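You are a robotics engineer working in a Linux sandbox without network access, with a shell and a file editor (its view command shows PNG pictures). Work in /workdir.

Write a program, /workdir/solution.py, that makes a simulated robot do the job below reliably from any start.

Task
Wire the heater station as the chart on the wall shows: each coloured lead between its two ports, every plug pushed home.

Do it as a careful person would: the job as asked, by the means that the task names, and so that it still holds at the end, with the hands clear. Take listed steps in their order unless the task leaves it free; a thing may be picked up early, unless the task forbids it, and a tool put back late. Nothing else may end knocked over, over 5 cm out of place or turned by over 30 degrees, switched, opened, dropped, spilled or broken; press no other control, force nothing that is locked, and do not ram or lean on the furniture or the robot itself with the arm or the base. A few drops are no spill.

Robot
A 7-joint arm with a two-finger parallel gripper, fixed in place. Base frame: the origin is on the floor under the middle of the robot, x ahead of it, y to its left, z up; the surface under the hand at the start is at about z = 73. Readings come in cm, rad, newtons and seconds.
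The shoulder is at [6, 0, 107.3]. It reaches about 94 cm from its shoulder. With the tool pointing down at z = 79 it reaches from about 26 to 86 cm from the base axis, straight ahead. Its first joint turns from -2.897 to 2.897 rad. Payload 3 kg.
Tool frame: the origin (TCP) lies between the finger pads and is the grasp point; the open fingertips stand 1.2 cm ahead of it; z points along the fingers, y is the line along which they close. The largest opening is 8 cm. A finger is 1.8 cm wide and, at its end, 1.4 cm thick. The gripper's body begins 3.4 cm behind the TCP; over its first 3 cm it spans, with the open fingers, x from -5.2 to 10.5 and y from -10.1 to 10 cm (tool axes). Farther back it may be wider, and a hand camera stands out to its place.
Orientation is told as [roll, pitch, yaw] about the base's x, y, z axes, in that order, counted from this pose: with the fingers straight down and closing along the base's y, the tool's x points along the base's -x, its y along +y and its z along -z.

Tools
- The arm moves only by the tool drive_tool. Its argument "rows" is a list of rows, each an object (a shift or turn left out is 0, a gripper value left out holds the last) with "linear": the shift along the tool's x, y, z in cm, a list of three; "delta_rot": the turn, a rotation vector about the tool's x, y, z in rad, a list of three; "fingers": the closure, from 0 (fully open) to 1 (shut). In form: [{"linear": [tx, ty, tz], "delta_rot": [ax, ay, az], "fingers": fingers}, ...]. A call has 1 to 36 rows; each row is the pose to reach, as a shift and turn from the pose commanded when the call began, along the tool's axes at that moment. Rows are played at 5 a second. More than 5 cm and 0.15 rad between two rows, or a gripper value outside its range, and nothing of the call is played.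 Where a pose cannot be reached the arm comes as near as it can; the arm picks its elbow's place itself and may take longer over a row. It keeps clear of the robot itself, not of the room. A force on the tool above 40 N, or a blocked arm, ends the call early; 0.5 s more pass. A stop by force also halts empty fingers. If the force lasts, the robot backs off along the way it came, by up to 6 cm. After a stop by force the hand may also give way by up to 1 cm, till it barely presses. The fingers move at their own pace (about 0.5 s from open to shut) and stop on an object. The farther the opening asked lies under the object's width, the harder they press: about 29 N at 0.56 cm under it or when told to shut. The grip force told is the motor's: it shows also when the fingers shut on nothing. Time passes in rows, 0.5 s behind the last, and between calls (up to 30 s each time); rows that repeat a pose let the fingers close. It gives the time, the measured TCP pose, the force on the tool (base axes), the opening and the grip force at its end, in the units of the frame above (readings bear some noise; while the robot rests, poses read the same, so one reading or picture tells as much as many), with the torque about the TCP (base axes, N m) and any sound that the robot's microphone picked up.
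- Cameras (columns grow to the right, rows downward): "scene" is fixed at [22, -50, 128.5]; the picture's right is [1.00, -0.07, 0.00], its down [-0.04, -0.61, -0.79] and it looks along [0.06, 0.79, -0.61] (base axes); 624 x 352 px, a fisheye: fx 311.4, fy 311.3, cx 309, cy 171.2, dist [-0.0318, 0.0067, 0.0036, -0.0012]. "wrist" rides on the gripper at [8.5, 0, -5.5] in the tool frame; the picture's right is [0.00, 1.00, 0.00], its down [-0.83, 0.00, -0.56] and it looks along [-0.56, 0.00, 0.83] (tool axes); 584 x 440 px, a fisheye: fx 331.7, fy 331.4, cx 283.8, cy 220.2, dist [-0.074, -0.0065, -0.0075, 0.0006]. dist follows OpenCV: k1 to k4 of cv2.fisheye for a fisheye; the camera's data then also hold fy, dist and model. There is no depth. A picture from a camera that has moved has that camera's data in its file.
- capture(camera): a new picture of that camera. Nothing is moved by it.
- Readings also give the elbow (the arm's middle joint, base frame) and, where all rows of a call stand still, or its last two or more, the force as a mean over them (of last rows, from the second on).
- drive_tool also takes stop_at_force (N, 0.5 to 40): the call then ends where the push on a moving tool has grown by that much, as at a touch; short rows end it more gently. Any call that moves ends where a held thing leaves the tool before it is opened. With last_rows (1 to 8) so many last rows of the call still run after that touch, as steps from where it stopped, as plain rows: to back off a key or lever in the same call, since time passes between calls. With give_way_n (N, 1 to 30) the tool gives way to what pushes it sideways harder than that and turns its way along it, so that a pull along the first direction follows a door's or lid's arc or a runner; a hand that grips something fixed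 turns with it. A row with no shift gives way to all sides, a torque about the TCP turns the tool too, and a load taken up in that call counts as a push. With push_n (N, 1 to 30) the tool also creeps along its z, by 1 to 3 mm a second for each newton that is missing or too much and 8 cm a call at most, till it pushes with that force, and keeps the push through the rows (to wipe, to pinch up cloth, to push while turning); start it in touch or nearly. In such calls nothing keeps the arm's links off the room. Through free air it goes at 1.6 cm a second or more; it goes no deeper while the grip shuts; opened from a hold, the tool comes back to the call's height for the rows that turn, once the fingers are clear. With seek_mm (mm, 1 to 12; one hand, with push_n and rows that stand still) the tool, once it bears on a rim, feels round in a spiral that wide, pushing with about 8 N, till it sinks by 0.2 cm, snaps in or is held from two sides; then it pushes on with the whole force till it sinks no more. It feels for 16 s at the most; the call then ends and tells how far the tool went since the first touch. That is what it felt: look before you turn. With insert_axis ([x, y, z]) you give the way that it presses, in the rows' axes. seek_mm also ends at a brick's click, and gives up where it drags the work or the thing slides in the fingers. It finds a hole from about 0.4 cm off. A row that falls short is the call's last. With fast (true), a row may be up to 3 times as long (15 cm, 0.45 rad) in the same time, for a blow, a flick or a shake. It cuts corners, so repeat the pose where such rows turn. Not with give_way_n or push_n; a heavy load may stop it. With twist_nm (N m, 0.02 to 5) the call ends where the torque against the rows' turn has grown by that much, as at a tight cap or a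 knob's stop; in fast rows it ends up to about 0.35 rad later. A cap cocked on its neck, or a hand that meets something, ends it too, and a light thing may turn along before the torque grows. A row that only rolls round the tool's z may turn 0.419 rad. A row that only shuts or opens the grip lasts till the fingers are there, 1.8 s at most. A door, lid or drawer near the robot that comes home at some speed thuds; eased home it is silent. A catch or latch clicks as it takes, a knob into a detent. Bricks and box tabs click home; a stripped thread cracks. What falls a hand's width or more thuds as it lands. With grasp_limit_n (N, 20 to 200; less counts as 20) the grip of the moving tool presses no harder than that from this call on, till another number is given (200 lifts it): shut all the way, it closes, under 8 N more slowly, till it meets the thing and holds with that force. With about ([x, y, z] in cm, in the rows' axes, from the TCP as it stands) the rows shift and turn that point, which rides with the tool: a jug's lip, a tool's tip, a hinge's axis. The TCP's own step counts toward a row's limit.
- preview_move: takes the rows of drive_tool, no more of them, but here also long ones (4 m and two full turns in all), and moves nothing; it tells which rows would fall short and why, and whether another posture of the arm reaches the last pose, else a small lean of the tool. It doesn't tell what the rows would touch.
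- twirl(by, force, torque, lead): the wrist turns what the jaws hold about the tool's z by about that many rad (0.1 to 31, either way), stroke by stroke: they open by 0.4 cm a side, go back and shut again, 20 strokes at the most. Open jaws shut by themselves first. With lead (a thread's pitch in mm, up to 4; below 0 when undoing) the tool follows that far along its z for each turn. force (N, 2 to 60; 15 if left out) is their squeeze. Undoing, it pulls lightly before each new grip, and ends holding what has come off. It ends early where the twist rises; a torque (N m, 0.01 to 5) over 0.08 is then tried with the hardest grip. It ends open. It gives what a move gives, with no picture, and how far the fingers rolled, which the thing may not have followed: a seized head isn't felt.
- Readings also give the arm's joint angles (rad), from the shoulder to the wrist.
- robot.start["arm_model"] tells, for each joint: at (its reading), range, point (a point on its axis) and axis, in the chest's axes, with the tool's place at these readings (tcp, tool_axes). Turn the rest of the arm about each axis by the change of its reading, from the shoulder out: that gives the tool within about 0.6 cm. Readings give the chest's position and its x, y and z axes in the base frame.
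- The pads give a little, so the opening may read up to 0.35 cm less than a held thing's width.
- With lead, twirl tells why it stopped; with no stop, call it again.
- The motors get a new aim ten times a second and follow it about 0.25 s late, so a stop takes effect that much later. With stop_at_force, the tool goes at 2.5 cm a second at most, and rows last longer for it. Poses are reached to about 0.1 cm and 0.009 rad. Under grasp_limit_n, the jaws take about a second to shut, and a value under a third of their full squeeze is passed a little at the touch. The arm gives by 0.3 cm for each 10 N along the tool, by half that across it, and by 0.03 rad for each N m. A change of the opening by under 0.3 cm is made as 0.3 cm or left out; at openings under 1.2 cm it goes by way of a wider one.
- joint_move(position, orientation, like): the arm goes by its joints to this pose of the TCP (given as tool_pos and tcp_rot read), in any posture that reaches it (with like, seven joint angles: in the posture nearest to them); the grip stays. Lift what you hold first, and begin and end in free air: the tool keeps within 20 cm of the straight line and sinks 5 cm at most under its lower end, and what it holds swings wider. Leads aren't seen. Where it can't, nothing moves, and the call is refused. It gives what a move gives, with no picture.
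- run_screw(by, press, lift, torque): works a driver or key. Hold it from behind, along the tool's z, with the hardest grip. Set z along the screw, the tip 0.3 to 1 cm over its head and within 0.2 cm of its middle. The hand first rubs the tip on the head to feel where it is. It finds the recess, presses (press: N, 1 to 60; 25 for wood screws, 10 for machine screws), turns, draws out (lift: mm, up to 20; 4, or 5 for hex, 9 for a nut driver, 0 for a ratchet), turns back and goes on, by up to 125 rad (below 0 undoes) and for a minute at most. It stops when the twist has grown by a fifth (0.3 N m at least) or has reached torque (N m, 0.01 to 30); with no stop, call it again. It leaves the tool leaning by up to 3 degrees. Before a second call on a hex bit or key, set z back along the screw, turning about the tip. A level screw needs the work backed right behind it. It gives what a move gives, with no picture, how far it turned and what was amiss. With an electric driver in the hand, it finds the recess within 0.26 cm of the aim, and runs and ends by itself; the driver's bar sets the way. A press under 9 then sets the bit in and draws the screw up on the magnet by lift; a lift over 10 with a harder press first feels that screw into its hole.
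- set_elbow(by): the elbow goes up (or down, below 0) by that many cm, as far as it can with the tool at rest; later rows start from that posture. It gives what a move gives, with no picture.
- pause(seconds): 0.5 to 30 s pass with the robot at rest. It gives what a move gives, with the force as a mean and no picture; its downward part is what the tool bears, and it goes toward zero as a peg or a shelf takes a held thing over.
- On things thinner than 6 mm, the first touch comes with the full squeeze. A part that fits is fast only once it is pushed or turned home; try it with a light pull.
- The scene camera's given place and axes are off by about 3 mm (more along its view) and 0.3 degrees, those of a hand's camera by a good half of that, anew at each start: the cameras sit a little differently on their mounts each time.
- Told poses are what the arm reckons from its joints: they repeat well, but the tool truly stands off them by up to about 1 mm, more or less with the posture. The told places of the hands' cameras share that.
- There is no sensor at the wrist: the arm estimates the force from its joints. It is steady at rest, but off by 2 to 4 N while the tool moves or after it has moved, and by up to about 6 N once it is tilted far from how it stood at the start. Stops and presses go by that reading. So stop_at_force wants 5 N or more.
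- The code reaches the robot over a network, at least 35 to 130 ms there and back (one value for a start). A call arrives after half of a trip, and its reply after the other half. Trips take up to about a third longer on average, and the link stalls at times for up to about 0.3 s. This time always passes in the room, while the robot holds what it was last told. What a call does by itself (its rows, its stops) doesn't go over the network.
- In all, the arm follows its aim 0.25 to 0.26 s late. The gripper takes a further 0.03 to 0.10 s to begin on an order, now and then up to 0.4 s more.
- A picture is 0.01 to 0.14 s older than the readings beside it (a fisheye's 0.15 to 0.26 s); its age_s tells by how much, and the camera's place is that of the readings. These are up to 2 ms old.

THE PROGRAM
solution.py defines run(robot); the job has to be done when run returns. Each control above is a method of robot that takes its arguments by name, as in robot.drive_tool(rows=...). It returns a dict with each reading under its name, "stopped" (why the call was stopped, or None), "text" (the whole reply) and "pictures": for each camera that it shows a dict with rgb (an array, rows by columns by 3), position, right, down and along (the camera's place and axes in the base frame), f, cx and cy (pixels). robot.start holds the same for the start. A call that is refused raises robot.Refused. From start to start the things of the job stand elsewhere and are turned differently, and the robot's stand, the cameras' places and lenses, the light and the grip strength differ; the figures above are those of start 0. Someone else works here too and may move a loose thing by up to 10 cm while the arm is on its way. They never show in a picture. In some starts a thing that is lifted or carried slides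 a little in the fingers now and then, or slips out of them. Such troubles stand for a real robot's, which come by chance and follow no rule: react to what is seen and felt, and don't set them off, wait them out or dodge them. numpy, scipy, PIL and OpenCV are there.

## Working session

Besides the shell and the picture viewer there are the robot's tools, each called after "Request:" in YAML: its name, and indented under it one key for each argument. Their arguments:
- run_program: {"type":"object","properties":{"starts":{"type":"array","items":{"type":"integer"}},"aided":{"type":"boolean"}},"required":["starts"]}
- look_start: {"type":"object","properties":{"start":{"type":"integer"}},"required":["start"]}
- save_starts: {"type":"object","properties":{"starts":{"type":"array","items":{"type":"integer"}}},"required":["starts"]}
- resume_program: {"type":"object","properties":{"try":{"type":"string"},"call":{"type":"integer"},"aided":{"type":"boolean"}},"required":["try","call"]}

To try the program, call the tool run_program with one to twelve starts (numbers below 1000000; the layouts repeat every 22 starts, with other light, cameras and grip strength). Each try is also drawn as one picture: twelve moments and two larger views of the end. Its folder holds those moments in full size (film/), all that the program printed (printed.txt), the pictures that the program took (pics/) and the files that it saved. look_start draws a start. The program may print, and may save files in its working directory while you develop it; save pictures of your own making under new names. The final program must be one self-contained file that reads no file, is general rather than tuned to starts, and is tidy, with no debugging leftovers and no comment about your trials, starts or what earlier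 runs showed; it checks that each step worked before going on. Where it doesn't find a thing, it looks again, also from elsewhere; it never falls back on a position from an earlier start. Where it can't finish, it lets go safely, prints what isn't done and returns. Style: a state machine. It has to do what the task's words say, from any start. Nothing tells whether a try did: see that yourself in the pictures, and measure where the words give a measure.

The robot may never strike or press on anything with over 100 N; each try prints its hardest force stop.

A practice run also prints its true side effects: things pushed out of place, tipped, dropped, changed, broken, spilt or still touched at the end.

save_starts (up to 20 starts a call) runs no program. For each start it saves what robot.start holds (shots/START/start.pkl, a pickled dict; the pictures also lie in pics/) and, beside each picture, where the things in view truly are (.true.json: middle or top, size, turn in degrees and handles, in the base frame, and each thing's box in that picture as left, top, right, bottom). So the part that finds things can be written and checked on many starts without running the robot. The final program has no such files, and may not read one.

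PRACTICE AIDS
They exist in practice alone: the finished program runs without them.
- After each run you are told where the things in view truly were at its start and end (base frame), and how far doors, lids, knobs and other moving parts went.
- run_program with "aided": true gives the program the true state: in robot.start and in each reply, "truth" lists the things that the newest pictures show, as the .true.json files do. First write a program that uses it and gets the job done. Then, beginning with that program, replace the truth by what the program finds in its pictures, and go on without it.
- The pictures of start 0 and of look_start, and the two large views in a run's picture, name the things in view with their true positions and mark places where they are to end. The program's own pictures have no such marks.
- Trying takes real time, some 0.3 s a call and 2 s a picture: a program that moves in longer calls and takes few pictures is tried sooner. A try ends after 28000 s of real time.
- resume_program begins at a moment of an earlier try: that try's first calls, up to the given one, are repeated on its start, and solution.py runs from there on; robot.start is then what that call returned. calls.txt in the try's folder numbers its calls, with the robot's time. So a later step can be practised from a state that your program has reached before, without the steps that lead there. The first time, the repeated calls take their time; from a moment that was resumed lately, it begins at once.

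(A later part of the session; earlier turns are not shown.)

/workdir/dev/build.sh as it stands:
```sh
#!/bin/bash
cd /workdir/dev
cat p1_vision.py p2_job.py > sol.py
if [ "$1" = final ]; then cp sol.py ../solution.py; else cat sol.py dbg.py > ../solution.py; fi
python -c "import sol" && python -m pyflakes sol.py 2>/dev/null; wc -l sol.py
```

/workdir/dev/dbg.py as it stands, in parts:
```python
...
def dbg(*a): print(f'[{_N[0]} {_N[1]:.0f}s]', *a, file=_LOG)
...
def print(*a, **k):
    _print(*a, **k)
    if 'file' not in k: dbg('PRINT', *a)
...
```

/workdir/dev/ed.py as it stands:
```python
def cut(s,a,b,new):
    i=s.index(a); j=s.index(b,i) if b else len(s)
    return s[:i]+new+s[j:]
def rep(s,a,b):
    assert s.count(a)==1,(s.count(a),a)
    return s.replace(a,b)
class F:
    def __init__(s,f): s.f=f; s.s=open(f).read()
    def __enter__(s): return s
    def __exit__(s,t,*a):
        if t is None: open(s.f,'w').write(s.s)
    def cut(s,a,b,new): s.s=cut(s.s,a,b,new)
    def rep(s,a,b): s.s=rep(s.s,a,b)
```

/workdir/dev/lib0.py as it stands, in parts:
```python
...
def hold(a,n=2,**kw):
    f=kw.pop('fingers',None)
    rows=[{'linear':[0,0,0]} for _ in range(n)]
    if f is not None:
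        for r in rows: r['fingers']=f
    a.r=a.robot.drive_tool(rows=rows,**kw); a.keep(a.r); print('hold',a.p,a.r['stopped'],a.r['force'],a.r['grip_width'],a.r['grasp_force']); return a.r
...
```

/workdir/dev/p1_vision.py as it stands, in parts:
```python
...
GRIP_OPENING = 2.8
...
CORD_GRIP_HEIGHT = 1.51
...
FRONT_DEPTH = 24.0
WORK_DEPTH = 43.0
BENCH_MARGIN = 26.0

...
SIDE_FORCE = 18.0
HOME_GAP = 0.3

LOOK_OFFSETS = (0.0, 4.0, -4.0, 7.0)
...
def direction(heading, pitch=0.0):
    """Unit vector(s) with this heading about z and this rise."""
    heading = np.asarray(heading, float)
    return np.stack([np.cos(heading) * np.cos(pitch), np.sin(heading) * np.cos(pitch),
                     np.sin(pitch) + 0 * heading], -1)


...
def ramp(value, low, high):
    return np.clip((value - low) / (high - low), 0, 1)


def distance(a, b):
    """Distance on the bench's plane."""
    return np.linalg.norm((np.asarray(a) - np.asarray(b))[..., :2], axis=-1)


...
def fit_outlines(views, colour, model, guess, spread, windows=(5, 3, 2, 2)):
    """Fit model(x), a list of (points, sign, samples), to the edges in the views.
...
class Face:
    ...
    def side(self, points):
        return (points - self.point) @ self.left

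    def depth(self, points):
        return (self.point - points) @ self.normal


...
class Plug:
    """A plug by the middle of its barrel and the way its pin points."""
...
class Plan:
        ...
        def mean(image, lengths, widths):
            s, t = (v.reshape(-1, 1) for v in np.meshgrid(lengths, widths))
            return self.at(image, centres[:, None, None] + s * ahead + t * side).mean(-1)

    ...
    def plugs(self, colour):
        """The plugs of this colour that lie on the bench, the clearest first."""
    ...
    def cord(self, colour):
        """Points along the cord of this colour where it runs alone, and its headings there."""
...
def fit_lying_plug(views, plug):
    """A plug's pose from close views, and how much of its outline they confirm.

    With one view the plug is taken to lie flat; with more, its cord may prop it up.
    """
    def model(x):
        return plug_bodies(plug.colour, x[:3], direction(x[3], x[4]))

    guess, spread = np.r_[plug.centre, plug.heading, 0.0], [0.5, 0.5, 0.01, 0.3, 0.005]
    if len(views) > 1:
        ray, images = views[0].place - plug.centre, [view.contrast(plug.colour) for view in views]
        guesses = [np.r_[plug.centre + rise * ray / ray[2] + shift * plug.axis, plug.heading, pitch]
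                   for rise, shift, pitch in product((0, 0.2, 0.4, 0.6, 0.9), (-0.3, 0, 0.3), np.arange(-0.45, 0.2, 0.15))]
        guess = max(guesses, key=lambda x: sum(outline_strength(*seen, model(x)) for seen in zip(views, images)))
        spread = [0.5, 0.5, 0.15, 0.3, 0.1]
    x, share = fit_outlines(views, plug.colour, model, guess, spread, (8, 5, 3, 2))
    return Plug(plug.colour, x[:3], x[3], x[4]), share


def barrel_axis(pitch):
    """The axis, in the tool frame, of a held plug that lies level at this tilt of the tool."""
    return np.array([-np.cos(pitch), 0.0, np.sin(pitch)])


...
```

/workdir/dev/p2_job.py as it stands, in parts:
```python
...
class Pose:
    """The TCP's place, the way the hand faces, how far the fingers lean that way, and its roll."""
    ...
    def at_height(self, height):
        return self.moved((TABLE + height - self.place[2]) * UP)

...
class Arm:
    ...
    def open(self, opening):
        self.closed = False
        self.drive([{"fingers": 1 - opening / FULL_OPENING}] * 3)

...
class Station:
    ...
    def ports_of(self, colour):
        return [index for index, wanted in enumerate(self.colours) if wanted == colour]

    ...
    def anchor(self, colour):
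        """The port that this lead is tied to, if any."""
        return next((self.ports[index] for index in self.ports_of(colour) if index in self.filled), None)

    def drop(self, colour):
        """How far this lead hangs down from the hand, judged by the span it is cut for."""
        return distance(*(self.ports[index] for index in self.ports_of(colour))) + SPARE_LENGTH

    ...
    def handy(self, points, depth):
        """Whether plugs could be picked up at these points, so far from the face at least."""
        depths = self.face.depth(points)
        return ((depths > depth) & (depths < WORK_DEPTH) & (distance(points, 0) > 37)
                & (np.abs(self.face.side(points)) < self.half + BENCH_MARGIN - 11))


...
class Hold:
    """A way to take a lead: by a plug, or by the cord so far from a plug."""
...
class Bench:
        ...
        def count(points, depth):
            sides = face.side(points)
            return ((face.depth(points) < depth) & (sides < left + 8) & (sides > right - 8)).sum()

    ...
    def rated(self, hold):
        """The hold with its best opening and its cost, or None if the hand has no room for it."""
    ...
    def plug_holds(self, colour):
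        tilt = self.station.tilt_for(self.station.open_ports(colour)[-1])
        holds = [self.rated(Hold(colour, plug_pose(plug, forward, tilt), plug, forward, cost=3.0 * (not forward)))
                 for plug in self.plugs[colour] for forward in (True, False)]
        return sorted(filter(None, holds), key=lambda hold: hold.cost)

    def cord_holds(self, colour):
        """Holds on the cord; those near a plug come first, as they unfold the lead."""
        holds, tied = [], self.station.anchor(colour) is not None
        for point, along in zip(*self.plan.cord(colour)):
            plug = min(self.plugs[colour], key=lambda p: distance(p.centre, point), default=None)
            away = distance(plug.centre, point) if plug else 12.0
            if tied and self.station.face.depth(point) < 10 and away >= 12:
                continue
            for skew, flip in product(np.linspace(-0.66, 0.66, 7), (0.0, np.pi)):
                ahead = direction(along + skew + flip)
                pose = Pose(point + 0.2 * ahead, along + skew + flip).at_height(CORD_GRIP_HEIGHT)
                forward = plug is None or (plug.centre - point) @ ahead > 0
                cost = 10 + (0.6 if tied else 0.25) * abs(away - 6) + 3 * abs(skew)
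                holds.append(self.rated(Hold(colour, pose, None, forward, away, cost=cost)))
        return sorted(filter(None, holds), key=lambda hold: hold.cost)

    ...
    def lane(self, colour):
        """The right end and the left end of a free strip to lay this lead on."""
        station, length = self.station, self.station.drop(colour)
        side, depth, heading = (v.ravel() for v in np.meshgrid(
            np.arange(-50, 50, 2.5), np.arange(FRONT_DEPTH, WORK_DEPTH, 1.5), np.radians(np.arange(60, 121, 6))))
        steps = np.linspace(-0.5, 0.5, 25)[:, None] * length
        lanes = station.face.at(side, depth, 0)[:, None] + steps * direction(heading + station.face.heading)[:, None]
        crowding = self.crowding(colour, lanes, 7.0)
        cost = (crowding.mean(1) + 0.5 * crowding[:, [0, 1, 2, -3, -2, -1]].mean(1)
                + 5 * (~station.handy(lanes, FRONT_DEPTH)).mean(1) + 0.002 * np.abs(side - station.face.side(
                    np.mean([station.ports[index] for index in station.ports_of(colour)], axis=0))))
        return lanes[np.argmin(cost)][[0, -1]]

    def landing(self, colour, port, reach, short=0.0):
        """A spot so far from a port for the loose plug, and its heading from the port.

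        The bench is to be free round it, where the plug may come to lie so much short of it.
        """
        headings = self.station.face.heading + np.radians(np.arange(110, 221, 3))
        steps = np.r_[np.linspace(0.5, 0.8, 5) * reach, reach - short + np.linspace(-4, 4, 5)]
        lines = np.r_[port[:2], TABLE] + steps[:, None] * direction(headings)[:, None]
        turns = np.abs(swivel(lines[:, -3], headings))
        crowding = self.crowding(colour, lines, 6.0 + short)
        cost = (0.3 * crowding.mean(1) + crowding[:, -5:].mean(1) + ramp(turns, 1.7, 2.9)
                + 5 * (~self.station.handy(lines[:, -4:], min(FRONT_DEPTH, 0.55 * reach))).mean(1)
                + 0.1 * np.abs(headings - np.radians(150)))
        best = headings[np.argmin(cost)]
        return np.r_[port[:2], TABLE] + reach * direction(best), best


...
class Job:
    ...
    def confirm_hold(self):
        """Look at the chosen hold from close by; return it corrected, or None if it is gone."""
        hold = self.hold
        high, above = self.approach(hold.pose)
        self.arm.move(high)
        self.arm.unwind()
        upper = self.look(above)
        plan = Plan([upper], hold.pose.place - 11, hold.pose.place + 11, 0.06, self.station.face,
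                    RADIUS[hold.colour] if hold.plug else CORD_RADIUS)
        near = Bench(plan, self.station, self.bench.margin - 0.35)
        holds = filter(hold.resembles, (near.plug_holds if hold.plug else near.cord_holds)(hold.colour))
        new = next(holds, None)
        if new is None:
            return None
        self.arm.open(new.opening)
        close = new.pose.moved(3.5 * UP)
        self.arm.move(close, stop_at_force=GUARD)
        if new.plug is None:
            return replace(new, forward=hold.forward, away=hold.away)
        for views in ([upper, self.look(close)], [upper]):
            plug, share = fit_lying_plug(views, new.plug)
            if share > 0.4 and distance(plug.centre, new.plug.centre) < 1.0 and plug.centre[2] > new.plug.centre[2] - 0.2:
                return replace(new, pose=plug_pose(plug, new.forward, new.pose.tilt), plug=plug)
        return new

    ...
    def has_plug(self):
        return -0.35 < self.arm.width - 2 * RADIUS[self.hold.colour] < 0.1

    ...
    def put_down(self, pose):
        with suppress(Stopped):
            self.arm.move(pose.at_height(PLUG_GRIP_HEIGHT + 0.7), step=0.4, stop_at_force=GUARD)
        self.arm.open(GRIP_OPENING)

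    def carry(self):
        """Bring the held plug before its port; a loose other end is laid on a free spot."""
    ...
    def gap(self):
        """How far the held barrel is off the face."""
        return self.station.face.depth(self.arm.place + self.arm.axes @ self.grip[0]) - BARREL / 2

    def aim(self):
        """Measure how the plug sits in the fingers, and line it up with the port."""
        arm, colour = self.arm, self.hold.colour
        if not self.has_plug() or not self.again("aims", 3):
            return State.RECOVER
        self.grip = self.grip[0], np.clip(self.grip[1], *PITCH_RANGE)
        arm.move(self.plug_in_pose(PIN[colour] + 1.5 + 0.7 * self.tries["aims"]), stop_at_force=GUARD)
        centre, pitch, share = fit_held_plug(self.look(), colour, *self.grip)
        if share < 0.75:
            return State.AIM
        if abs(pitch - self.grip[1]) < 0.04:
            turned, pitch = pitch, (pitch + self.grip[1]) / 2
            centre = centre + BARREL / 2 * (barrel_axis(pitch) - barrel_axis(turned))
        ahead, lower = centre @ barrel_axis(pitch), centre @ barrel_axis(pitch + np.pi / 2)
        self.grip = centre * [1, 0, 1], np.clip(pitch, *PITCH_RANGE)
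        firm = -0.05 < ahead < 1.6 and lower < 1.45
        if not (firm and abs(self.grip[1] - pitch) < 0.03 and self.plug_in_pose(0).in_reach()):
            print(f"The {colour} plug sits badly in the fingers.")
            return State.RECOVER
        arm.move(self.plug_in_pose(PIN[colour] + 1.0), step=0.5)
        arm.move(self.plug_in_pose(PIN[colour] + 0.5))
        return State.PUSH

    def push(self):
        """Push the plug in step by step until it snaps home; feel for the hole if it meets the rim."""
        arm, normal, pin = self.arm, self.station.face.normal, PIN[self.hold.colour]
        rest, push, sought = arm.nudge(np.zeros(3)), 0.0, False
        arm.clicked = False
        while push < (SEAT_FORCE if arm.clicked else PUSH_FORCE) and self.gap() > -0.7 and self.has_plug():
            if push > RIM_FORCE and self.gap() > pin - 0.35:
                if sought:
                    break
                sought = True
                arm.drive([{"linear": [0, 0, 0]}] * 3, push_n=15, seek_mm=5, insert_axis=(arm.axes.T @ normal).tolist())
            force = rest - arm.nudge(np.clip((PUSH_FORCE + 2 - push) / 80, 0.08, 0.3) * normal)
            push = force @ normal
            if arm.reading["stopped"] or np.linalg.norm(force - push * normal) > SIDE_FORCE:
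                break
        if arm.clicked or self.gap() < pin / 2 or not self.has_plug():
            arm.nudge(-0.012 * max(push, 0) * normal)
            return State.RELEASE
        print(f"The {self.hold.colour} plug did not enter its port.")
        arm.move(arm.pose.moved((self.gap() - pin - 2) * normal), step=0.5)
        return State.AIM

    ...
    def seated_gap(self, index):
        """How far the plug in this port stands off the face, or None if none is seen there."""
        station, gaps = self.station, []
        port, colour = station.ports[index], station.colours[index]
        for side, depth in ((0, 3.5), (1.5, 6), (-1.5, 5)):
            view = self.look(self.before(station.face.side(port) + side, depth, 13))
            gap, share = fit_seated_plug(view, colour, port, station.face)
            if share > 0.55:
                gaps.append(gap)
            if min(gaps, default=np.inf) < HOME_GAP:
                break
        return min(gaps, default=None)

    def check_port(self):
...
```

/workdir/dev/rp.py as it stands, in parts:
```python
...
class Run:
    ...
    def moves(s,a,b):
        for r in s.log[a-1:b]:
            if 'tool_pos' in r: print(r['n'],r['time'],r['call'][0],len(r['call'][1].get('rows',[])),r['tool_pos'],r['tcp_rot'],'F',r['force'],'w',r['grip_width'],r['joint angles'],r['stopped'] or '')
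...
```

```bash
cd /workdir/dev && cp p1_vision.py p1_v15.bak && cp p2_job.py p2_v15.bak && cat > e20.py <<'E'
from ed import *
with F('p1_vision.py') as f:
    f.cut('    guess, spread = np.r_[plug.centre, plug.heading, 0.0]','def barrel_axis(','''    ray, fits = views[0].place - plug.centre, []
    spread = [0.5, 0.5, 0.15, 0.3, 0.1] if len(views) > 1 else [0.5, 0.5, 0.01, 0.3, 0.005]
    for rise, pitch in ((0.0, 0.0), (0.4, -0.3))[:len(views)]:
        guess = np.r_[plug.centre + rise * ray / ray[2], plug.heading, pitch]
        x, share = fit_outlines(views, plug.colour, model, guess, spread, (8, 5, 3, 2))
        fits.append((Plug(plug.colour, x[:3], x[3], x[4]), share))
        if share > LYING_SHARE:
            break
    return max(fits, key=lambda fit: fit[1])


''')
    f.rep('HOME_GAP = 0.3\n','''HOME_GAP = 0.1

# How much of a plug's outline has to show for a fit to count.
LYING_SHARE, HELD_SHARE, SEATED_SHARE = 0.4, 0.85, 0.55
''')
with F('p2_job.py') as f:
    f.rep('''            if share > 0.4 and distance(plug.centre, new.plug.centre) < 1.0 and plug.centre[2] > new.plug.centre[2] - 0.2:
''','''            shift = plug.centre - new.plug.centre
            if share > LYING_SHARE and distance(shift, 0) < 1.0 and shift[2] > -0.2:
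''')
    f.rep('if share < 0.75:','if share < HELD_SHARE:')
    f.rep('''            if share > 0.55:
                gaps.append(gap)
            if min(gaps, default=np.inf) < HOME_GAP:
                break
        return min(gaps, default=None)
''','''            if share > SEATED_SHARE:
                gaps.append(gap)
                if np.median(gaps) < 0.7 * HOME_GAP:
                    break
        return np.median(gaps) if gaps else None
''')
    f.rep('if arm.clicked or self.gap() < pin / 2 or not self.has_plug():','if arm.clicked or self.gap() < 0.3 or not self.has_plug():')
    # landing and lane
    f.rep('''                + 0.1 * np.abs(headings - np.radians(150)))
''','''                + 0.6 * ramp(self.station.face.depth(lines[:, -3]), EASY_DEPTH, WORK_DEPTH)
                + 0.1 * np.abs(headings - np.radians(150)))
''')
    f.cut('        cost = (crowding.mean(1) + 0.5 * crowding[:, [0, 1, 2','        return lanes[','''        middle = station.face.side(np.mean([station.ports[index] for index in station.ports_of(colour)], axis=0))
        cost = (crowding.mean(1) + 0.5 * crowding[:, [0, 1, 2, -3, -2, -1]].mean(1)
                + 5 * (~station.handy(lanes, FRONT_DEPTH)).mean(1) + 0.002 * np.abs(side - middle)
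                + 0.15 * ramp(station.face.depth(lanes), EASY_DEPTH, WORK_DEPTH).mean(1))
''')
    f.cut('''        holds, tied = [], self.station.anchor(colour) is not None''','''        return sorted(filter(None, holds), key=lambda hold: hold.cost)

    def crowding''','''        holds, anchor = [], self.station.anchor(colour)
        for point, along in zip(*self.plan.cord(colour)):
            plug = min(self.plugs[colour], key=lambda p: distance(p.centre, point), default=None)
            if plug is not None:
                away, onward = distance(plug.centre, point), plug.centre - point
            elif anchor is not None:
                away, onward = max(self.station.drop(colour) - 4 - distance(anchor, point), 0), point - anchor
            else:
                away, onward = 12.0, np.zeros(3)
            if anchor is not None and self.station.face.depth(point) < 10 and away >= 12:
                continue
            for skew, flip in product(np.linspace(-0.66, 0.66, 7), (0.0, np.pi)):
                ahead = direction(along + skew + flip)
                pose = Pose(point + 0.2 * ahead, along + skew + flip).at_height(CORD_GRIP_HEIGHT)
                cost = 10 + (0.25 if anchor is None else 0.6) * abs(away - 6) + 3 * abs(skew)
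                holds.append(self.rated(Hold(colour, pose, None, onward @ ahead >= 0, away, cost=cost)))
''')
    f.rep('''        self.arm.open(GRIP_OPENING)

    def carry''','''        self.arm.open(GRIP_OPENING)

    def carry''')
with F('p1_vision.py') as f:
    f.rep('WORK_DEPTH = 43.0\n','EASY_DEPTH, WORK_DEPTH = 33.0, 43.0\n')
E
python e20.py && ./build.sh && grep -n "HEARD\|thud" /workdir/runs/014_start15/dbg.txt | head; python summ.py 014_start15 014_start19
```

```text
1587 sol.py
241:[685 1221s]     drive_tool stopped: None heard: thud [51.82, -35.39, 104.93] [0.0, -0.3, 2.1] 7.99 [-0.098, 0.206, -0.572, 1.878, 0.024, 1.201, -0.677]
== 014_start15
56 red cord-back 72,-29 h-8 c14.7 >aside
89 blue cord-back 76,40 h8 c17.6 >aside
122 yellow plug 50,-10 h125 c0.0 >2 p19/20 F17*
173 yellow plug 60,36 h89 c0.0 >1 !179 The yellow lead is not as it was seen from above.
194 yellow plug 60,36 h82 c0.0 >1 !197 The yellow lead is not as it was seen from above.
209 yellow cord-back 61,18 h-34 c37.3 >aside
236 yellow cord-back 63,31 h-41 c15.1 >aside
268 yellow plug 64,38 h132 c2.3 >1 !271 The yellow lead is not as it was seen from above.
283 yellow plug 64,38 h130 c2.3 >1 p19/20 F16*
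332 green plug 60,24 h-88 c5.4 n >7 p20/21 F19*
391 green cord 57,0 h143 c10.1 >aside
424 green plug 60,1 h147 c0.0 >6 p24/24 F15*
479 blue cord-back 44,-36 h-95 c14.4 >aside !484 The blue lead is not as it was seen from above.
499 red cord 38,9 h106 c14.9 >aside
533 red plug 38,39 h-120 c2.3 >3 p20/20 F18*
598 red plug 53,37 h118 c0.0 >0 p20/20 F19*
661 blue cord-back 47,-45 h-61 c15.8 >aside HEARD@685  thud [51.82, -35.39
693 blue cord-back 42,-28 h129 c19.8 >aside
730 blue plug 41,-21 h102 c0.0 >8 p20/20 F15*
790 blue plug 46,-13 h97 c0.0 >5 p25/25 F26*
853 white plug 51,2 h-78 c0.4 >9 p20/20 F16* IDLE@911
924 white cord 49,-23 h-18 c13.6 >aside STOP@938 !938 LAY_ASIDE was cut short: stopped in row 13: the force on the too IDLE@954
967 white plug 29,-23 h160 c2.6 >4 p22/18 F15* gap@1031 0.10/0.47 !1036 All leads are wired as the chart shows. END 1817s
== 014_start19
58 green plug-back 65,32 h93 c3.0 >aside
100 blue plug-back 69,12 h72 c6.2 >aside
138 yellow plug 64,-19 h92 c2.1 >2 p20/20 F22*
190 yellow plug 52,36 h143 c0.0 >1 p20/20 F16*
248 red cord 69,-12 h43 c11.0 >aside cov:rb
282 red plug 42,38 h168 c0.0 >3 p19/20 F20*
342 red plug 57,35 h143 c0.0 >0 p20/20 F15*
403 green plug 37,2 h123 c0.0 >7 p20/20 F16*
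458 green plug 61,2 h85 c0.0 >6 p20/22 F20*
512 blue plug 37,40 h85 c0.0 >8 p20/20 F15*
572 blue plug 45,-13 h162 c1.0 >5 p21/20 F23*
634 white plug 53,-1 h-92 c1.2 >9 p17/22 F22* IDLE@693
706 white cord 49,-23 h-19 c13.6 >aside STOP@720 !720 LAY_ASIDE was cut short: stopped in row 15: the force on the too
739 white plug 34,-24 h163 c2.6 >4 p20/20 F23* gap@806 0.25/0.48 gap@810 0.25/0.72 !813 All leads are wired as the chart shows. END 1430s
```

```bash
cd /workdir/dev && awk -F'[][ ]' '$2>=630 && $2<=740' /workdir/runs/014_start19/dbg.txt | cut -c1-220; python - <<'E'
from rp import *
r=Run('014_start19'); r.moves(640,665)
E
echo; awk -F'[][ ]' '$2>=850 && $2<=930' /workdir/runs/014_start15/dbg.txt | cut -c1-220; grep -h "landing" /workdir/runs/014*/dbg.txt | tail -0
```

```text
[631 1128s]     set_elbow stopped: None heard: None [51.78, -35.48, 105.01] [-1.2, 2.2, -0.3] 7.99 [-0.096, 0.202, -0.576, 1.881, 0.024, 1.197, -0.677]
[632 1129s]     pause stopped: None heard: None [51.78, -35.48, 105.01] [-1.1, 1.9, -0.2] 7.99 [-0.096, 0.202, -0.576, 1.881, 0.024, 1.197, -0.677]
[633 1129s]    look_over_bench white:(48 -1 h-95 s1.6),(53 -2 h-92 s1.6)
[634 1129s] SURVEY -> GRASP white plug fwd=True [52.64 -0.9  74.58] h -92 cost 1.2 o 2.8 port 9 cpu 0.8
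[641 1144s]     set_elbow stopped: None heard: None [52.7, -1.16, 78.09] [-0.1, -0.3, 0.7] 2.83 [0.679, 0.485, -0.593, 2.443, -0.237, 0.363, 1.983]
[642 1145s]     pause stopped: None heard: None [52.7, -1.16, 78.09] [-0.2, -0.2, 0.7] 2.83 [0.679, 0.485, -0.593, 2.443, -0.237, 0.363, 1.983]
[643 1145s]    fit_lying_plug white [52.65 -1.6  73.7 ] h -94 p -4.0 share 0.52 from [52.63 -1.88 73.7 ] -93
[650 1155s]    sink_to -0.01 [52.66 -0.91 74.57] j [0.73, 0.621, -0.59, 2.421, 0.105, 0.276, 1.751]
[651 1157s] GRASP -> CARRY w 1.24 fz 0 -1 -0 -0 -0 -1 cpu 0.4
[651 1157s]    landing [36.96  7.78] 137
[655 1185s]     joint_move stopped: None heard: None [43.46, 1.59, 131.92] [0.4, 2.0, -1.1] 1.24 [0.12, -0.667, 0.045, 2.133, -0.255, 1.459, 0.911]
[658 1197s]     set_elbow stopped: None heard: None [70.76, -32.17, 82.98] [-0.2, 0.8, -0.5] 1.24 [-0.738, 0.768, 0.288, 1.731, -0.049, 0.368, -0.515]
[659 1198s]     pause stopped: None heard: None [70.75, -32.17, 82.98] [-0.2, 0.7, -0.4] 1.24 [-0.738, 0.768, 0.288, 1.731, -0.049, 0.368, -0.515]
[659 1198s] CARRY -> AIM  cpu 0.0
[661 1201s]    fit_held_plug white centre [-0.4   0.    1.03] exp [-0.4   0.    1.03] pitch 17.4 exp 22.0 share 1.00
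[663 1204s] AIM -> PUSH  cpu 0.1
[670 1214s]     drive_tool stopped: None heard: snap [77.58, -32.14, 78.01] [-8.8, 4.9, 0.9] 1.24 [-0.599, 1.042, 0.213, 1.319, -0.075, 0.527, -0.454]
[673 1218s] PUSH -> RELEASE 1.56:0* 1.26:1 0.97:1 0.78:3 0.53:7 0.40:12 -0.02:10* -0.09:14* -0.11:22* -0.11:13* lat [6.74 3.06] cpu 0.0
[675 1222s] RELEASE -> CHECK_PORT  cpu 0.0
[677 1224s]     set_elbow stopped: None heard: None [76.25, -32.06, 85.95] [0.7, -0.1, -0.7] 2.75 [-0.648, 0.836, 0.25, 1.499, -0.045, 0.513, -0.471]
[678 1225s]     pause stopped: None heard: None [76.25, -32.06, 85.96] [0.6, -0.1, -0.8] 2.75 [-0.648, 0.836, 0.25, 1.499, -0.045, 0.513, -0.471]
[679 1225s]    fit_seated_plug white gap 0.00 share 0.88
[679 1225s] CHECK_PORT -> SURVEY  cpu 0.1
[681 1227s]     set_elbow stopped: None heard: None [76.25, -32.08, 87.01] [-0.3, -0.8, -1.1] 2.75 [-0.649, 0.819, 0.251, 1.503, -0.042, 0.529, -0.471]
[682 1228s]     pause stopped: None heard: None [76.25, -32.08, 87.01] [-0.5, -0.7, -1.3] 2.75 [-0.649, 0.819, 0.251, 1.503, -0.042, 0.529, -0.471]
[691 1242s]     set_elbow stopped: None heard: None [51.72, 37.15, 104.95] [0.5, 1.1, -0.1] 7.99 [0.278, 0.222, 0.41, 1.84, 0.0, 1.208, 0.682]
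[692 1243s]     pause stopped: None heard: None [51.71, 37.16, 104.95] [0.6, 0.8, 0.3] 7.99 [0.278, 0.222, 0.412, 1.84, -0.002, 1.21, 0.684]
[693 1243s]    look_over_bench white:
[693 1243s] SURVEY -> SURVEY  cpu 0.8
[695 1245s]     set_elbow stopped: None heard: None [51.71, 37.16, 104.95] [0.5, 0.9, 0.5] 7.99 [0.278, 0.222, 0.412, 1.84, -0.002, 1.21, 0.684]
[696 1246s]     pause stopped: None heard: None [51.71, 37.16, 104.95] [0.2, 0.9, 0.4] 7.99 [0.278, 0.222, 0.412, 1.84, -0.002, 1.21, 0.684]
[705 1257s]    look_over_bench white:
[706 1257s] SURVEY -> GRASP white cord fwd=True [ 49.42 -23.1   74.51] h -19 cost 13.6 o 2.8 port None cpu 1.5
[718 1278s]    sink_to 0.05 [ 49.33 -23.14  74.56] j [-1.012, 0.709, 0.649, 2.412, 0.948, -0.384, -1.237]
[719 1280s] GRASP -> LAY_ASIDE w 0.23 fz 0 -0 -1 -2 -2 -1 cpu 0.4
[719 1280s]    landing [49.68 -4.09] 137
[720 1287s]     drive_tool stopped: stopped in row 15: the force on the tool changed by as much as was asked; the commanded pose now lies on the row's line, as far along as the tool got heard: None [53.15, -16.55, 82.8] 
[720 1287s] PRINT LAY_ASIDE was cut short: stopped in row 15: the force on the tool changed by as much as was asked; the commanded pose now lies on the row's line, as far along as the tool got
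[724 1296s] RECOVER -> SURVEY  cpu 0.0
[726 1297s]     set_elbow stopped: None heard: None [53.04, -16.51, 87.02] [2.2, -2.2, -3.3] 2.81 [-0.719, 0.216, 0.326, 2.412, 0.559, 0.545, -1.915]
[727 1298s]     pause stopped: None heard: None [53.04, -16.51, 87.02] [2.2, -2.4, -3.1] 2.81 [-0.719, 0.216, 0.326, 2.412, 0.559, 0.545, -1.915]
[736 1312s]     set_elbow stopped: None heard: None [51.78, 37.15, 104.94] [-1.0, 1.1, 0.0] 7.94 [-0.005, 0.265, 0.723, 1.84, -0.091, 1.208, 0.749]
[737 1313s]     pause stopped: None heard: None [51.78, 37.15, 104.94] [-1.0, 1.3, 0.1] 7.94 [-0.005, 0.265, 0.723, 1.84, -0.091, 1.208, 0.749]
[738 1313s]    look_over_bench white:(34 -24 h163 s1.5)
[739 1313s] SURVEY -> GRASP white plug fwd=True [ 34.48 -23.75  74.58] h 163 cost 2.6 o 2.8 port 4 cpu 0.8
640 1142.6 drive_tool 4 [52.7, -1.16, 78.09] [0.0, -0.354, -1.626] F [0.1, -0.4, 0.7] w 2.83 [0.679, 0.485, -0.593, 2.443, -0.237, 0.363, 1.984] 
641 1143.5 set_elbow 0 [52.7, -1.16, 78.09] [0.0, -0.354, -1.626] F [-0.1, -0.3, 0.7] w 2.83 [0.679, 0.485, -0.593, 2.443, -0.237, 0.363, 1.983] 
642 1144.7 pause 0 [52.7, -1.16, 78.09] [0.0, -0.354, -1.626] F [-0.2, -0.2, 0.7] w 2.83 [0.679, 0.485, -0.593, 2.443, -0.237, 0.363, 1.983] 
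644 1146.4 drive_tool 4 [52.7, -0.83, 76.17] [0.0, -0.314, -1.637] F [0.5, 1.7, 0.8] w 2.83 [0.686, 0.55, -0.578, 2.436, -0.052, 0.307, 1.855] 
645 1147.9 drive_tool 4 [52.7, -0.86, 76.16] [0.0, -0.314, -1.637] F [0.4, 2.5, 1.4] w 2.83 [0.686, 0.55, -0.578, 2.436, -0.052, 0.307, 1.857] 
646 1149.3 drive_tool 4 [52.71, -0.95, 75.81] [0.0, -0.314, -1.637] F [-0.3, 2.1, 1.3] w 2.83 [0.717, 0.574, -0.597, 2.433, 0.021, 0.298, 1.803] 
647 1150.7 drive_tool 4 [52.71, -0.89, 75.38] [0.0, -0.314, -1.637] F [-1.5, 1.8, 1.2] w 2.83 [0.745, 0.6, -0.609, 2.428, 0.094, 0.291, 1.754] 
648 1152.1 drive_tool 4 [52.72, -0.89, 75.09] [0.0, -0.314, -1.637] F [-0.7, 0.9, 1.2] w 2.83 [0.74, 0.607, -0.602, 2.426, 0.098, 0.288, 1.752] 
649 1153.5 drive_tool 4 [52.66, -0.9, 74.78] [0.0, -0.314, -1.637] F [0.1, 1.8, 0.9] w 2.83 [0.733, 0.614, -0.595, 2.423, 0.101, 0.281, 1.752] 
650 1155.0 drive_tool 4 [52.66, -0.91, 74.57] [0.0, -0.314, -1.637] F [0.3, 1.6, 0.7] w 2.83 [0.73, 0.621, -0.59, 2.421, 0.105, 0.276, 1.751] 
651 1156.6 drive_tool 4 [52.66, -0.9, 74.56] [0.0, -0.314, -1.637] F [0.2, 1.5, 0.8] w 1.24 [0.728, 0.621, -0.59, 2.421, 0.105, 0.276, 1.751] 
653 1180.5 drive_tool 15 [52.51, 3.58, 132.02] [0.001, -0.342, -0.834] F [-1.0, 1.9, -1.2] w 1.24 [1.246, -0.56, -0.714, 1.85, -0.696, 1.653, 1.349] 
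654 1182.3 drive_tool 6 [43.44, 1.58, 131.95] [-0.003, -0.351, -0.749] F [0.6, 2.5, -0.4] w 1.24 [1.157, -0.845, -0.513, 2.072, -0.745, 1.772, 1.365] 
655 1184.8 joint_move 0 [43.46, 1.59, 131.92] [-0.003, -0.356, -0.75] F [0.4, 2.0, -1.1] w 1.24 [0.12, -0.667, 0.045, 2.133, -0.255, 1.459, 0.911] 
656 1192.7 drive_tool 36 [65.04, -28.58, 88.44] [0.0, -0.348, -0.752] F [-0.2, 2.3, 1.5] w 1.24 [-0.213, 0.482, -0.234, 2.056, -0.033, 0.286, 0.379] 
657 1196.1 drive_tool 14 [70.76, -32.19, 82.99] [0.002, -0.346, -0.002] F [-0.1, 0.8, -0.2] w 1.24 [-0.74, 0.768, 0.288, 1.73, -0.049, 0.368, -0.515] 
658 1197.0 set_elbow 0 [70.76, -32.17, 82.98] [0.002, -0.346, -0.002] F [-0.2, 0.8, -0.5] w 1.24 [-0.738, 0.768, 0.288, 1.731, -0.049, 0.368, -0.515] 
659 1198.1 pause 0 [70.75, -32.17, 82.98] [0.002, -0.346, -0.002] F [-0.2, 0.7, -0.4] w 1.24 [-0.738, 0.768, 0.288, 1.731, -0.049, 0.368, -0.515] 
660 1201.2 drive_tool 2 [74.23, -32.17, 77.9] [0.002, -0.384, -0.002] F [1.2, 1.6, 0.9] w 1.24 [-0.689, 0.951, 0.272, 1.557, -0.056, 0.323, -0.515] 
662 1202.8 drive_tool 3 [75.6, -32.09, 78.06] [0.0, -0.304, 0.007] F [-0.3, 0.3, -0.6] w 1.24 [-0.628, 0.983, 0.223, 1.438, -0.075, 0.469, -0.471] 
663 1203.6 drive_tool 1 [76.01, -32.16, 77.96] [0.0, -0.304, -0.002] F [0.2, 1.2, 1.3] w 1.24 [-0.62, 0.997, 0.218, 1.412, -0.073, 0.478, -0.461] 
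664 1205.0 drive_tool 4 [76.0, -32.17, 77.96] [0.0, -0.304, -0.002] F [0.1, 1.1, 1.3] w 1.24 [-0.62, 0.997, 0.218, 1.414, -0.073, 0.478, -0.461] 
665 1206.4 drive_tool 4 [76.3, -32.13, 77.99] [0.0, -0.304, -0.003] F [-0.6, 1.0, 0.9] w 1.24 [-0.616, 1.004, 0.218, 1.396, -0.073, 0.485, -0.459] 

[850 1520s]     set_elbow stopped: None heard: None [51.86, -35.39, 105.03] [0.0, 0.6, 0.4] 7.99 [-0.401, 0.182, -0.246, 1.874, -0.044, 1.206, -0.632]
[851 1521s]     pause stopped: None heard: None [51.87, -35.39, 105.03] [0.2, 0.6, 0.3] 7.99 [-0.4, 0.182, -0.248, 1.874, -0.042, 1.206, -0.632]
[852 1521s]    look_over_bench white:(51 2 h-78 s1.5),(47 1 h-80 s1.5)
[853 1521s] SURVEY -> GRASP white plug fwd=True [51.32  2.23 74.58] h -78 cost 0.4 o 2.8 port 9 cpu 0.8
[860 1535s]     set_elbow stopped: None heard: None [51.41, 2.19, 78.08] [1.2, 1.1, 1.7] 2.81 [0.606, 0.422, -0.497, 2.501, -0.553, 0.288, 2.049]
[861 1536s]     pause stopped: None heard: None [51.41, 2.19, 78.08] [1.2, 1.0, 1.7] 2.81 [0.606, 0.422, -0.497, 2.501, -0.553, 0.288, 2.049]
[862 1536s]    fit_lying_plug white [51.56  1.83 73.69] h -77 p -0.7 share 0.58 from [51.54  1.5  73.7 ] -78
[869 1546s]    sink_to -0.07 [51.39  2.49 74.51] j [0.799, 0.599, -0.6, 2.494, -0.124, 0.161, 1.752]
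[870 1548s] GRASP -> CARRY w 1.26 fz 0 -2 -2 -2 -1 -3 cpu 0.5
[870 1548s]    landing [36.96  7.75] 137
[874 1576s]     joint_move stopped: None heard: None [43.59, 1.52, 132.05] [-0.8, 2.3, 1.0] 1.26 [0.124, -0.66, 0.04, 2.122, -0.251, 1.466, 0.906]
[877 1588s]     set_elbow stopped: None heard: None [70.8, -32.13, 82.97] [0.2, 3.1, 0.8] 1.26 [-0.737, 0.768, 0.286, 1.731, -0.047, 0.363, -0.515]
[878 1588s]     pause stopped: None heard: None [70.8, -32.13, 82.97] [0.2, 3.1, 0.8] 1.26 [-0.737, 0.768, 0.286, 1.731, -0.047, 0.363, -0.515]
[878 1588s] CARRY -> AIM  cpu 0.1
[880 1592s]    fit_held_plug white centre [-0.38  0.    1.02] exp [-0.36  0.    1.01] pitch 20.4 exp 20.4 share 1.00
[882 1594s] AIM -> PUSH  cpu 0.1
[889 1603s]     drive_tool stopped: None heard: snap [77.5, -32.11, 78.03] [-10.3, 1.9, 3.2] 1.26 [-0.627, 1.033, 0.244, 1.368, -0.063, 0.45, -0.483]
[891 1606s] PUSH -> RELEASE 1.51:0* 1.25:-0 0.94:0 0.77:5 0.58:7 0.46:12 0.08:11* -0.01:16* -0.01:12* lat [0.94 4.41] cpu 0.0
[893 1609s] RELEASE -> CHECK_PORT  cpu 0.0
[895 1612s]     set_elbow stopped: None heard: None [76.3, -32.03, 86.05] [1.3, 0.8, 1.8] 2.74 [-0.66, 0.838, 0.264, 1.501, -0.044, 0.51, -0.48]
[896 1613s]     pause stopped: None heard: None [76.3, -32.03, 86.06] [1.3, 0.7, 1.8] 2.74 [-0.66, 0.838, 0.264, 1.501, -0.044, 0.51, -0.48]
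[897 1613s]    fit_seated_plug white gap -0.02 share 0.84
[897 1613s] CHECK_PORT -> SURVEY  cpu 0.1
[899 1614s]     set_elbow stopped: None heard: None [76.27, -32.01, 86.99] [1.1, 0.4, -0.6] 2.74 [-0.661, 0.82, 0.265, 1.506, -0.042, 0.524, -0.478]
[900 1615s]     pause stopped: None heard: None [76.27, -32.01, 86.99] [1.1, 0.4, -0.6] 2.74 [-0.661, 0.82, 0.265, 1.506, -0.042, 0.524, -0.478]
[909 1628s]     set_elbow stopped: None heard: None [51.76, 37.12, 105.0] [1.5, 0.3, 0.6] 7.99 [0.291, 0.22, 0.393, 1.836, 0.005, 1.211, 0.675]
[910 1629s]     pause stopped: None heard: None [51.75, 37.12, 104.99] [1.1, 0.0, 0.3] 7.99 [0.291, 0.222, 0.394, 1.836, 0.003, 1.211, 0.677]
[911 1629s]    look_over_bench white:
[911 1629s] SURVEY -> SURVEY  cpu 0.8
[913 1632s]     set_elbow stopped: None heard: None [51.76, 37.12, 105.0] [1.2, 0.0, 0.3] 7.99 [0.291, 0.222, 0.394, 1.836, 0.003, 1.211, 0.677]
[914 1633s]     pause stopped: None heard: None [51.76, 37.12, 105.0] [1.3, -0.1, 0.3] 7.99 [0.291, 0.222, 0.394, 1.836, 0.003, 1.211, 0.677]
[923 1643s]    look_over_bench white:
[924 1643s] SURVEY -> GRASP white cord fwd=True [ 48.86 -23.08  74.51] h -18 cost 13.6 o 2.8 port None cpu 1.4
```

```bash
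cd /workdir/dev && for d in /workdir/runs/014* /workdir/runs/013*; do echo $(basename $d) $(awk '/SURVEY -> GRASP white plug .* port 9/{f=1; a=$0; sub(/.*fwd=True/,"",a); sub(/cost.*/,"",a)} f&&/landing/{b=$0; sub(/.*landing/,"",b)} f&&/look_over_bench/{c=$0; sub(/.*white/,"",c); print a,"| aim",b,"| seen",c; f=0}' $d/dbg.txt); done
```

```text
014_start11 [49.62 6.94 74.58] h 83 | aim [39.16 -0.01] 134 | seen :(45 -2 h117 s1.6)
014_start12 [ 55.2 -14.39 74.58] h -78 | aim [36.94 2.81] 137 | seen :(40 -1 h118 s1.6)
014_start15 [51.32 2.23 74.58] h -78 | aim [36.96 7.75] 137 | seen :
014_start16 [ 56.23 -29.28 74.58] h -87 | aim [39.12 -0.07] 134 | seen :(41 -3 h118 s1.6)
014_start18 [54.87 3.27 74.58] h 87 | aim [41.28 -2.95] 131 | seen :(40 -7 h123 s1.6)
014_start19 [52.64 -0.9 74.58] h -92 | aim [36.96 7.78] 137 | seen :
014_start2 [47.65 29.32 74.58] h 93 | aim [39.09 -0.09] 134 | seen :(45 -1 h115 s1.6)
014_start20 [48.02 19.63 74.58] h 90 | aim [36.99 7.69] 137 | seen :(42 6 h120 s1.6)
014_start3 [54.13 13.97 74.58] h 67 | aim [36.94 2.86] 137 | seen :(40 -0 h123 s1.6)
014_start6 [57.96 -9.11 74.58] h -95 | aim [37. 2.82] 137 | seen :(37 -1 h130 s1.6)
014_start8 [49.35 -1.55 74.58] h -88 | aim [36.92 2.74] 137 | seen :(41 -2 h120 s1.6)
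014_start9 [ 51.77 -10.12 74.58] h -70 | aim [39.16 -0.02] 134 | seen :(40 -3 h123 s1.6)
013_start10 [54.43 18.99 74.58] h 67 | aim [36.96 7.78] 137 | seen :(42 7 h97 s1.6)
013_start13 [39.57 9.31 74.58] h 103 | aim [39.08 -0.11] 134 | seen :
013_start14 [ 51.84 -14.28 74.58] h -78 | aim [41.32 -2.97] 131 | seen :(42 -8 h122 s1.6)
013_start17 [53.64 1.26 74.58] h 82 | aim [41.39 -2.99] 131 | seen :(43 -49 h-108 s1.6),(55 3 h92 s1.6) [ 43.11 -48.64 74.58] h -108 | aim [41.39 -2.99] 131 | seen :(46 -7 h103 s1.6)
013_start19
013_start21 [ 55.08 -16.94 74.58] h -83 | aim [41.38 -3.05] 131 | seen :(44 -8 h117 s1.6)
```

```bash
cd /workdir/dev && cat > t15.py <<'E'
import re,glob,sys
import numpy as np
for d in sorted(sum((glob.glob(f'/workdir/runs/{p}*') for p in sys.argv[1:]),[])):
    st=None
    for l in open(d+'/dbg.txt'):
        g=re.search(r'SURVEY -> GRASP (\w+) plug .* port (\d)',l)
        if g: st=dict(c=g[1],jm=None,aim=None); continue
        if not st: continue
        g=re.search(r'landing \[ *(\S+) +(\S+) *\]',l)
        if g and st['aim'] is None: st['aim']=np.array([float(g[1]),float(g[2])]); st['n']=l.split()[0]
        if 'joint_move' in l and st['aim'] is not None and 'done' not in st: st['jm']=l.split()[0]
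        if 'CARRY ->' in l: st['done']=1
        if 'look_over_bench' in l:
            if st['aim'] is not None:
                g=re.search(st['c']+r':\((\S+) (\S+)',l)
                e=np.linalg.norm(np.array([float(g[1]),float(g[2])])-st['aim']) if g else None
                if st['jm'] or e is None or e>9: print(d[-11:],st['c'],st['n'],'JM' if st['jm'] else '  ',st['aim'],e)
            st=None
E
python t15.py 013 014
```

```text
013_start10 green [213 JM [57.   6.1] 2.9
013_start10 blue [358 JM [50.35  9.31] 7.31837413637756
013_start10 yellow [604    [53.95 34.16] 12.380149433670013
013_start10 red [710 JM [50.35 42.01] 3.350014925339887
013_start13 yellow [143 JM [55.96 26.68] 10.304562096469699
013_start13 red [257 JM [50.4  31.93] 8.156279789217631
013_start13 green [385 JM [56.99 -4.01] 9.066432595017732
013_start13 white [608    [39.08 -0.11] None
013_start14 yellow [146 JM [54.02 19.14] 11.100450441310926
013_start14 red [332 JM [50.43 26.99] 8.14278822025969
013_start14 blue [565    [ 46.23 -62.27] 9.43746788074005
013_start14 white [685 JM [41.32 -2.97] 5.075756101311409
013_start17 yellow [152 JM [56.99 23.  ] 5.822379238764856
013_start17 green [452 JM [ 55.31 -49.24] 8.20205462064232
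013_start17 white [717 JM [41.39 -2.99] 46.03816025863761
013_start19 red [294    [50.4  42.04] 9.707811287823843
013_start19 green [418 JM [57.01  6.09] 5.869258896998838
013_start21 blue [301 JM [ 46.38 -62.26] 6.466219915839544
013_start21 yellow [415 JM [54.95 20.43] 6.250391987707648
013_start21 red [525 JM [50.4  26.94] 7.411045810140431
013_start21 white [653 JM [41.38 -3.05] 5.60061603754444
014_start11 green [211 JM [57.06 -3.92] 6.797793759742938
014_start11 yellow [317 JM [53.16 22.84] 5.842191369683129
014_start11 red [432 JM [43.54 23.41] 7.807669306521634
014_start11 blue [553 JM [50.42 -0.69] 7.36562964043129
014_start12 green [106 JM [56.96  1.21] 4.217309568907646
014_start12 blue [214 JM [ 46.55 -52.08] 8.443275430779218
014_start12 yellow [365    [52.99 27.86] 12.150707798313643
014_start12 red [471    [42.29 26.46] 12.427216100156947
014_start15 yellow [138 JM [56.95 37.96] 3.6254792786609586
014_start15 green [352 JM [56.98  6.08] 4.490746040470333
014_start15 blue [746 JM [39.09 -9.5 ] 7.74584404697125
014_start15 white [870 JM [36.96  7.75] None
014_start16 yellow [106 JM [57.03 27.95] 3.552942442539703
014_start16 red [403 JM [50.36 31.96] 5.143073011342539
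014_start18 green [190    [56.87 -8.91] 13.418084811179275
014_start18 yellow [335 JM [53.89 19.13] 5.183531614642665
014_start18 red [447 JM [50.33 26.95] 7.978182750476451
014_start18 blue [604    [ 46.24 -62.16] 13.181927021494236
014_start18 white [731 JM [41.28 -2.95] 4.247458063359779
014_start19 yellow [155 JM [57.04 37.99] 6.359378900490205
014_start19 red [299 JM [50.39 42.01] 9.634946808363809
014_start19 green [419 JM [57.    6.08] 5.048405688927941
014_start19 white [651 JM [36.96  7.78] None
/014_start2 green [186 JM [57.01 -3.96] 3.6334143721849297
/014_start2 yellow [382 JM [54.93 25.45] 13.316433456447713
/014_start2 red [500 JM [47.36 28.73] 10.081790515578074
/014_start2 blue [660 JM [ 46.42 -57.22] 7.667124624003446
014_start20 yellow [174 JM [57.03 37.89] 8.019538640096448
014_start20 green [315 JM [57.04  5.99] 6.302515370865827
014_start20 red [458 JM [50.39 41.91] 8.866803257093277
/014_start3 yellow [185 JM [53.95 29.21] 5.76945404696146
/014_start3 green [404 JM [56.94  1.15] 2.2552383466055184
/014_start6 yellow [324 JM [57.06 33.05] 10.981170247291494
/014_start6 blue [607    [ 38.58 -16.57] 10.409673385846457
/014_start8 yellow [178 JM [56.96 32.94] 6.645690332839772
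/014_start8 white [671 JM [36.92  2.74] 6.254118642942424
/014_start9 yellow [111 JM [57.09 27.99] 7.860547054753888
/014_start9 white [691 JM [ 3.916e+01 -2.000e-02] 3.0961266123981437
```

```bash
cd /workdir && cat > solution.py <<'E'
def run(robot):
    for k in range(14):
        r=robot.capture(camera="scene"); print(k,r.get('time'))
        if k>=6: r=robot.pause(seconds=1.2); print(r['time'],r['force'])
E
sed -n 650,658p runs/014_start19/calls.txt | cut -c1-150
```

```text
650 1155.0 s drive_tool
651 1156.6 s drive_tool
652 1156.7 s preview_move
653 1180.5 s drive_tool
654 1182.3 s drive_tool
655 1184.8 s joint_move
656 1192.7 s drive_tool
657 1196.1 s drive_tool
658 1197.0 s set_elbow
```

Request:
resume_program:
  try: "014_start19"
  call: 655

```text
start 19: the program ran to its end; ended at 1201 s after 22 calls; force stops 0; side effects: hs white b is still touched; picture: runs/015_start19/film.png
truly, at the start (base frame, cm): red lead middle [72.1, -16.7, 73.4]; red plug middle [69.5, -4.3, 73.8], turned 13.0 degrees; red plug middle [74.0, -2.8, 73.8], turned -30.0 degrees; yellow lead middle [67.1, -28.0, 73.3]; yellow plug middle [64.4, -17.7, 73.6], turned -68.0 degrees; yellow plug middle [69.2, -17.6, 73.6], turned -129.0 degrees; blue lead middle [75.0, 23.5, 73.3]; blue plug middle [69.0, 11.2, 73.8], turned -165.0 degrees; blue plug middle [73.6, 9.8, 73.8], turned -33.0 degrees; green lead middle [62.0, 42.5, 73.3]; green plug middle [59.9, 32.1, 73.6], turned -136.0 degrees; green plug middle [64.7, 32.3, 73.6], turned -144.0 degrees; white lead middle [51.3, 14.2, 73.3]; white plug middle [47.9, -1.2, 73.7], turned -166.0 degrees; white plug middle [52.6, -1.6, 73.7], turned -11.0 degrees
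truly, at the end (base frame, cm): red lead middle [72.8, 24.3, 75.9]; red plug middle [79.3, 11.6, 77.2], turned -90.0 degrees; red plug middle [79.3, 33.9, 77.2], turned -90.0 degrees; yellow lead middle [75.1, 24.3, 74.9]; yellow plug middle [78.5, 16.8, 77.2], turned -96.0 degrees; yellow plug middle [78.5, 27.9, 77.2], turned -91.0 degrees; blue lead middle [67.7, -9.3, 75.5]; blue plug middle [79.3, 1.2, 77.2], turned 90.0 degrees; blue plug middle [79.3, -21.1, 77.2], turned 90.0 degrees; green lead middle [68.8, -9.8, 75.0]; green plug middle [78.5, -15.1, 77.2], turned -75.0 degrees; green plug middle [78.5, -4.0, 77.2], turned -89.0 degrees; white lead middle [39.8, 5.5, 105.8]; white plug middle [39.1, 5.1, 76.7], turned -44.0 degrees; white plug middle [43.9, 1.1, 131.1], turned -72.0 degrees
truly, parts that move: brown mailer left inner wall turns from 90 (shut) to 0 (open) degrees: 0 at the start, 0 to 0 on the way, 0 at the end
0 None
1 None
2 None
3 None
4 None
5 None
6 None
1187.5 [0.5, 2.2, -1.0]
7 None
1189.5 [0.5, 1.9, -1.3]
8 None
1191.4 [0.7, 2.1, -1.0]
9 None
1193.3 [0.5, 2.1, -1.1]
10 None
1195.3 [0.4, 2.0, -1.1]
11 None
1197.2 [0.6, 2.3, -1.0]
12 None
1199.2 [0.6, 2.1, -1.1]
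13 None
1201.2 [0.5, 2.2, -1.2]
```

```bash
cd /workdir && ls runs/015_start19/pics | head -30; cat runs/015_start19/calls.txt | tail -24; python - <<'E'
import cv2,glob,numpy as np
fs=sorted(glob.glob('/workdir/runs/015_start19/pics/*scene.png'),key=lambda f:int(f.split('/')[-1].split('_')[0]))[-14:]
ims=[cv2.imread(f)[0:352,150:480] for f in fs[:12]]
cv2.imwrite('/workdir/dev/a.png',np.vstack([np.hstack(ims[i:i+4]) for i in range(0,12,4)]))
E
```

```text
713_scene.json
713_scene.png
714_scene.json
714_scene.png
715_scene.json
715_scene.png
716_scene.json
716_scene.png
717_scene.json
717_scene.png
718_scene.json
718_scene.png
719_scene.json
719_scene.png
721_scene.json
721_scene.png
723_scene.json
723_scene.png
725_scene.json
725_scene.png
727_scene.json
727_scene.png
729_scene.json
729_scene.png
731_scene.json
731_scene.png
733_scene.json
733_scene.png
654 1182.3 s drive_tool
655 1184.8 s joint_move
656 1185.0 s capture
657 1185.1 s capture
658 1185.2 s capture
659 1185.3 s capture
660 1185.5 s capture
661 1185.6 s capture
662 1185.7 s capture
663 1187.5 s pause
664 1187.6 s capture
665 1189.5 s pause
666 1189.6 s capture
667 1191.4 s pause
668 1191.5 s capture
669 1193.3 s pause
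670 1193.5 s capture
671 1195.3 s pause
672 1195.4 s capture
673 1197.2 s pause
674 1197.4 s capture
675 1199.2 s pause
676 1199.3 s capture
677 1201.2 s pause
```

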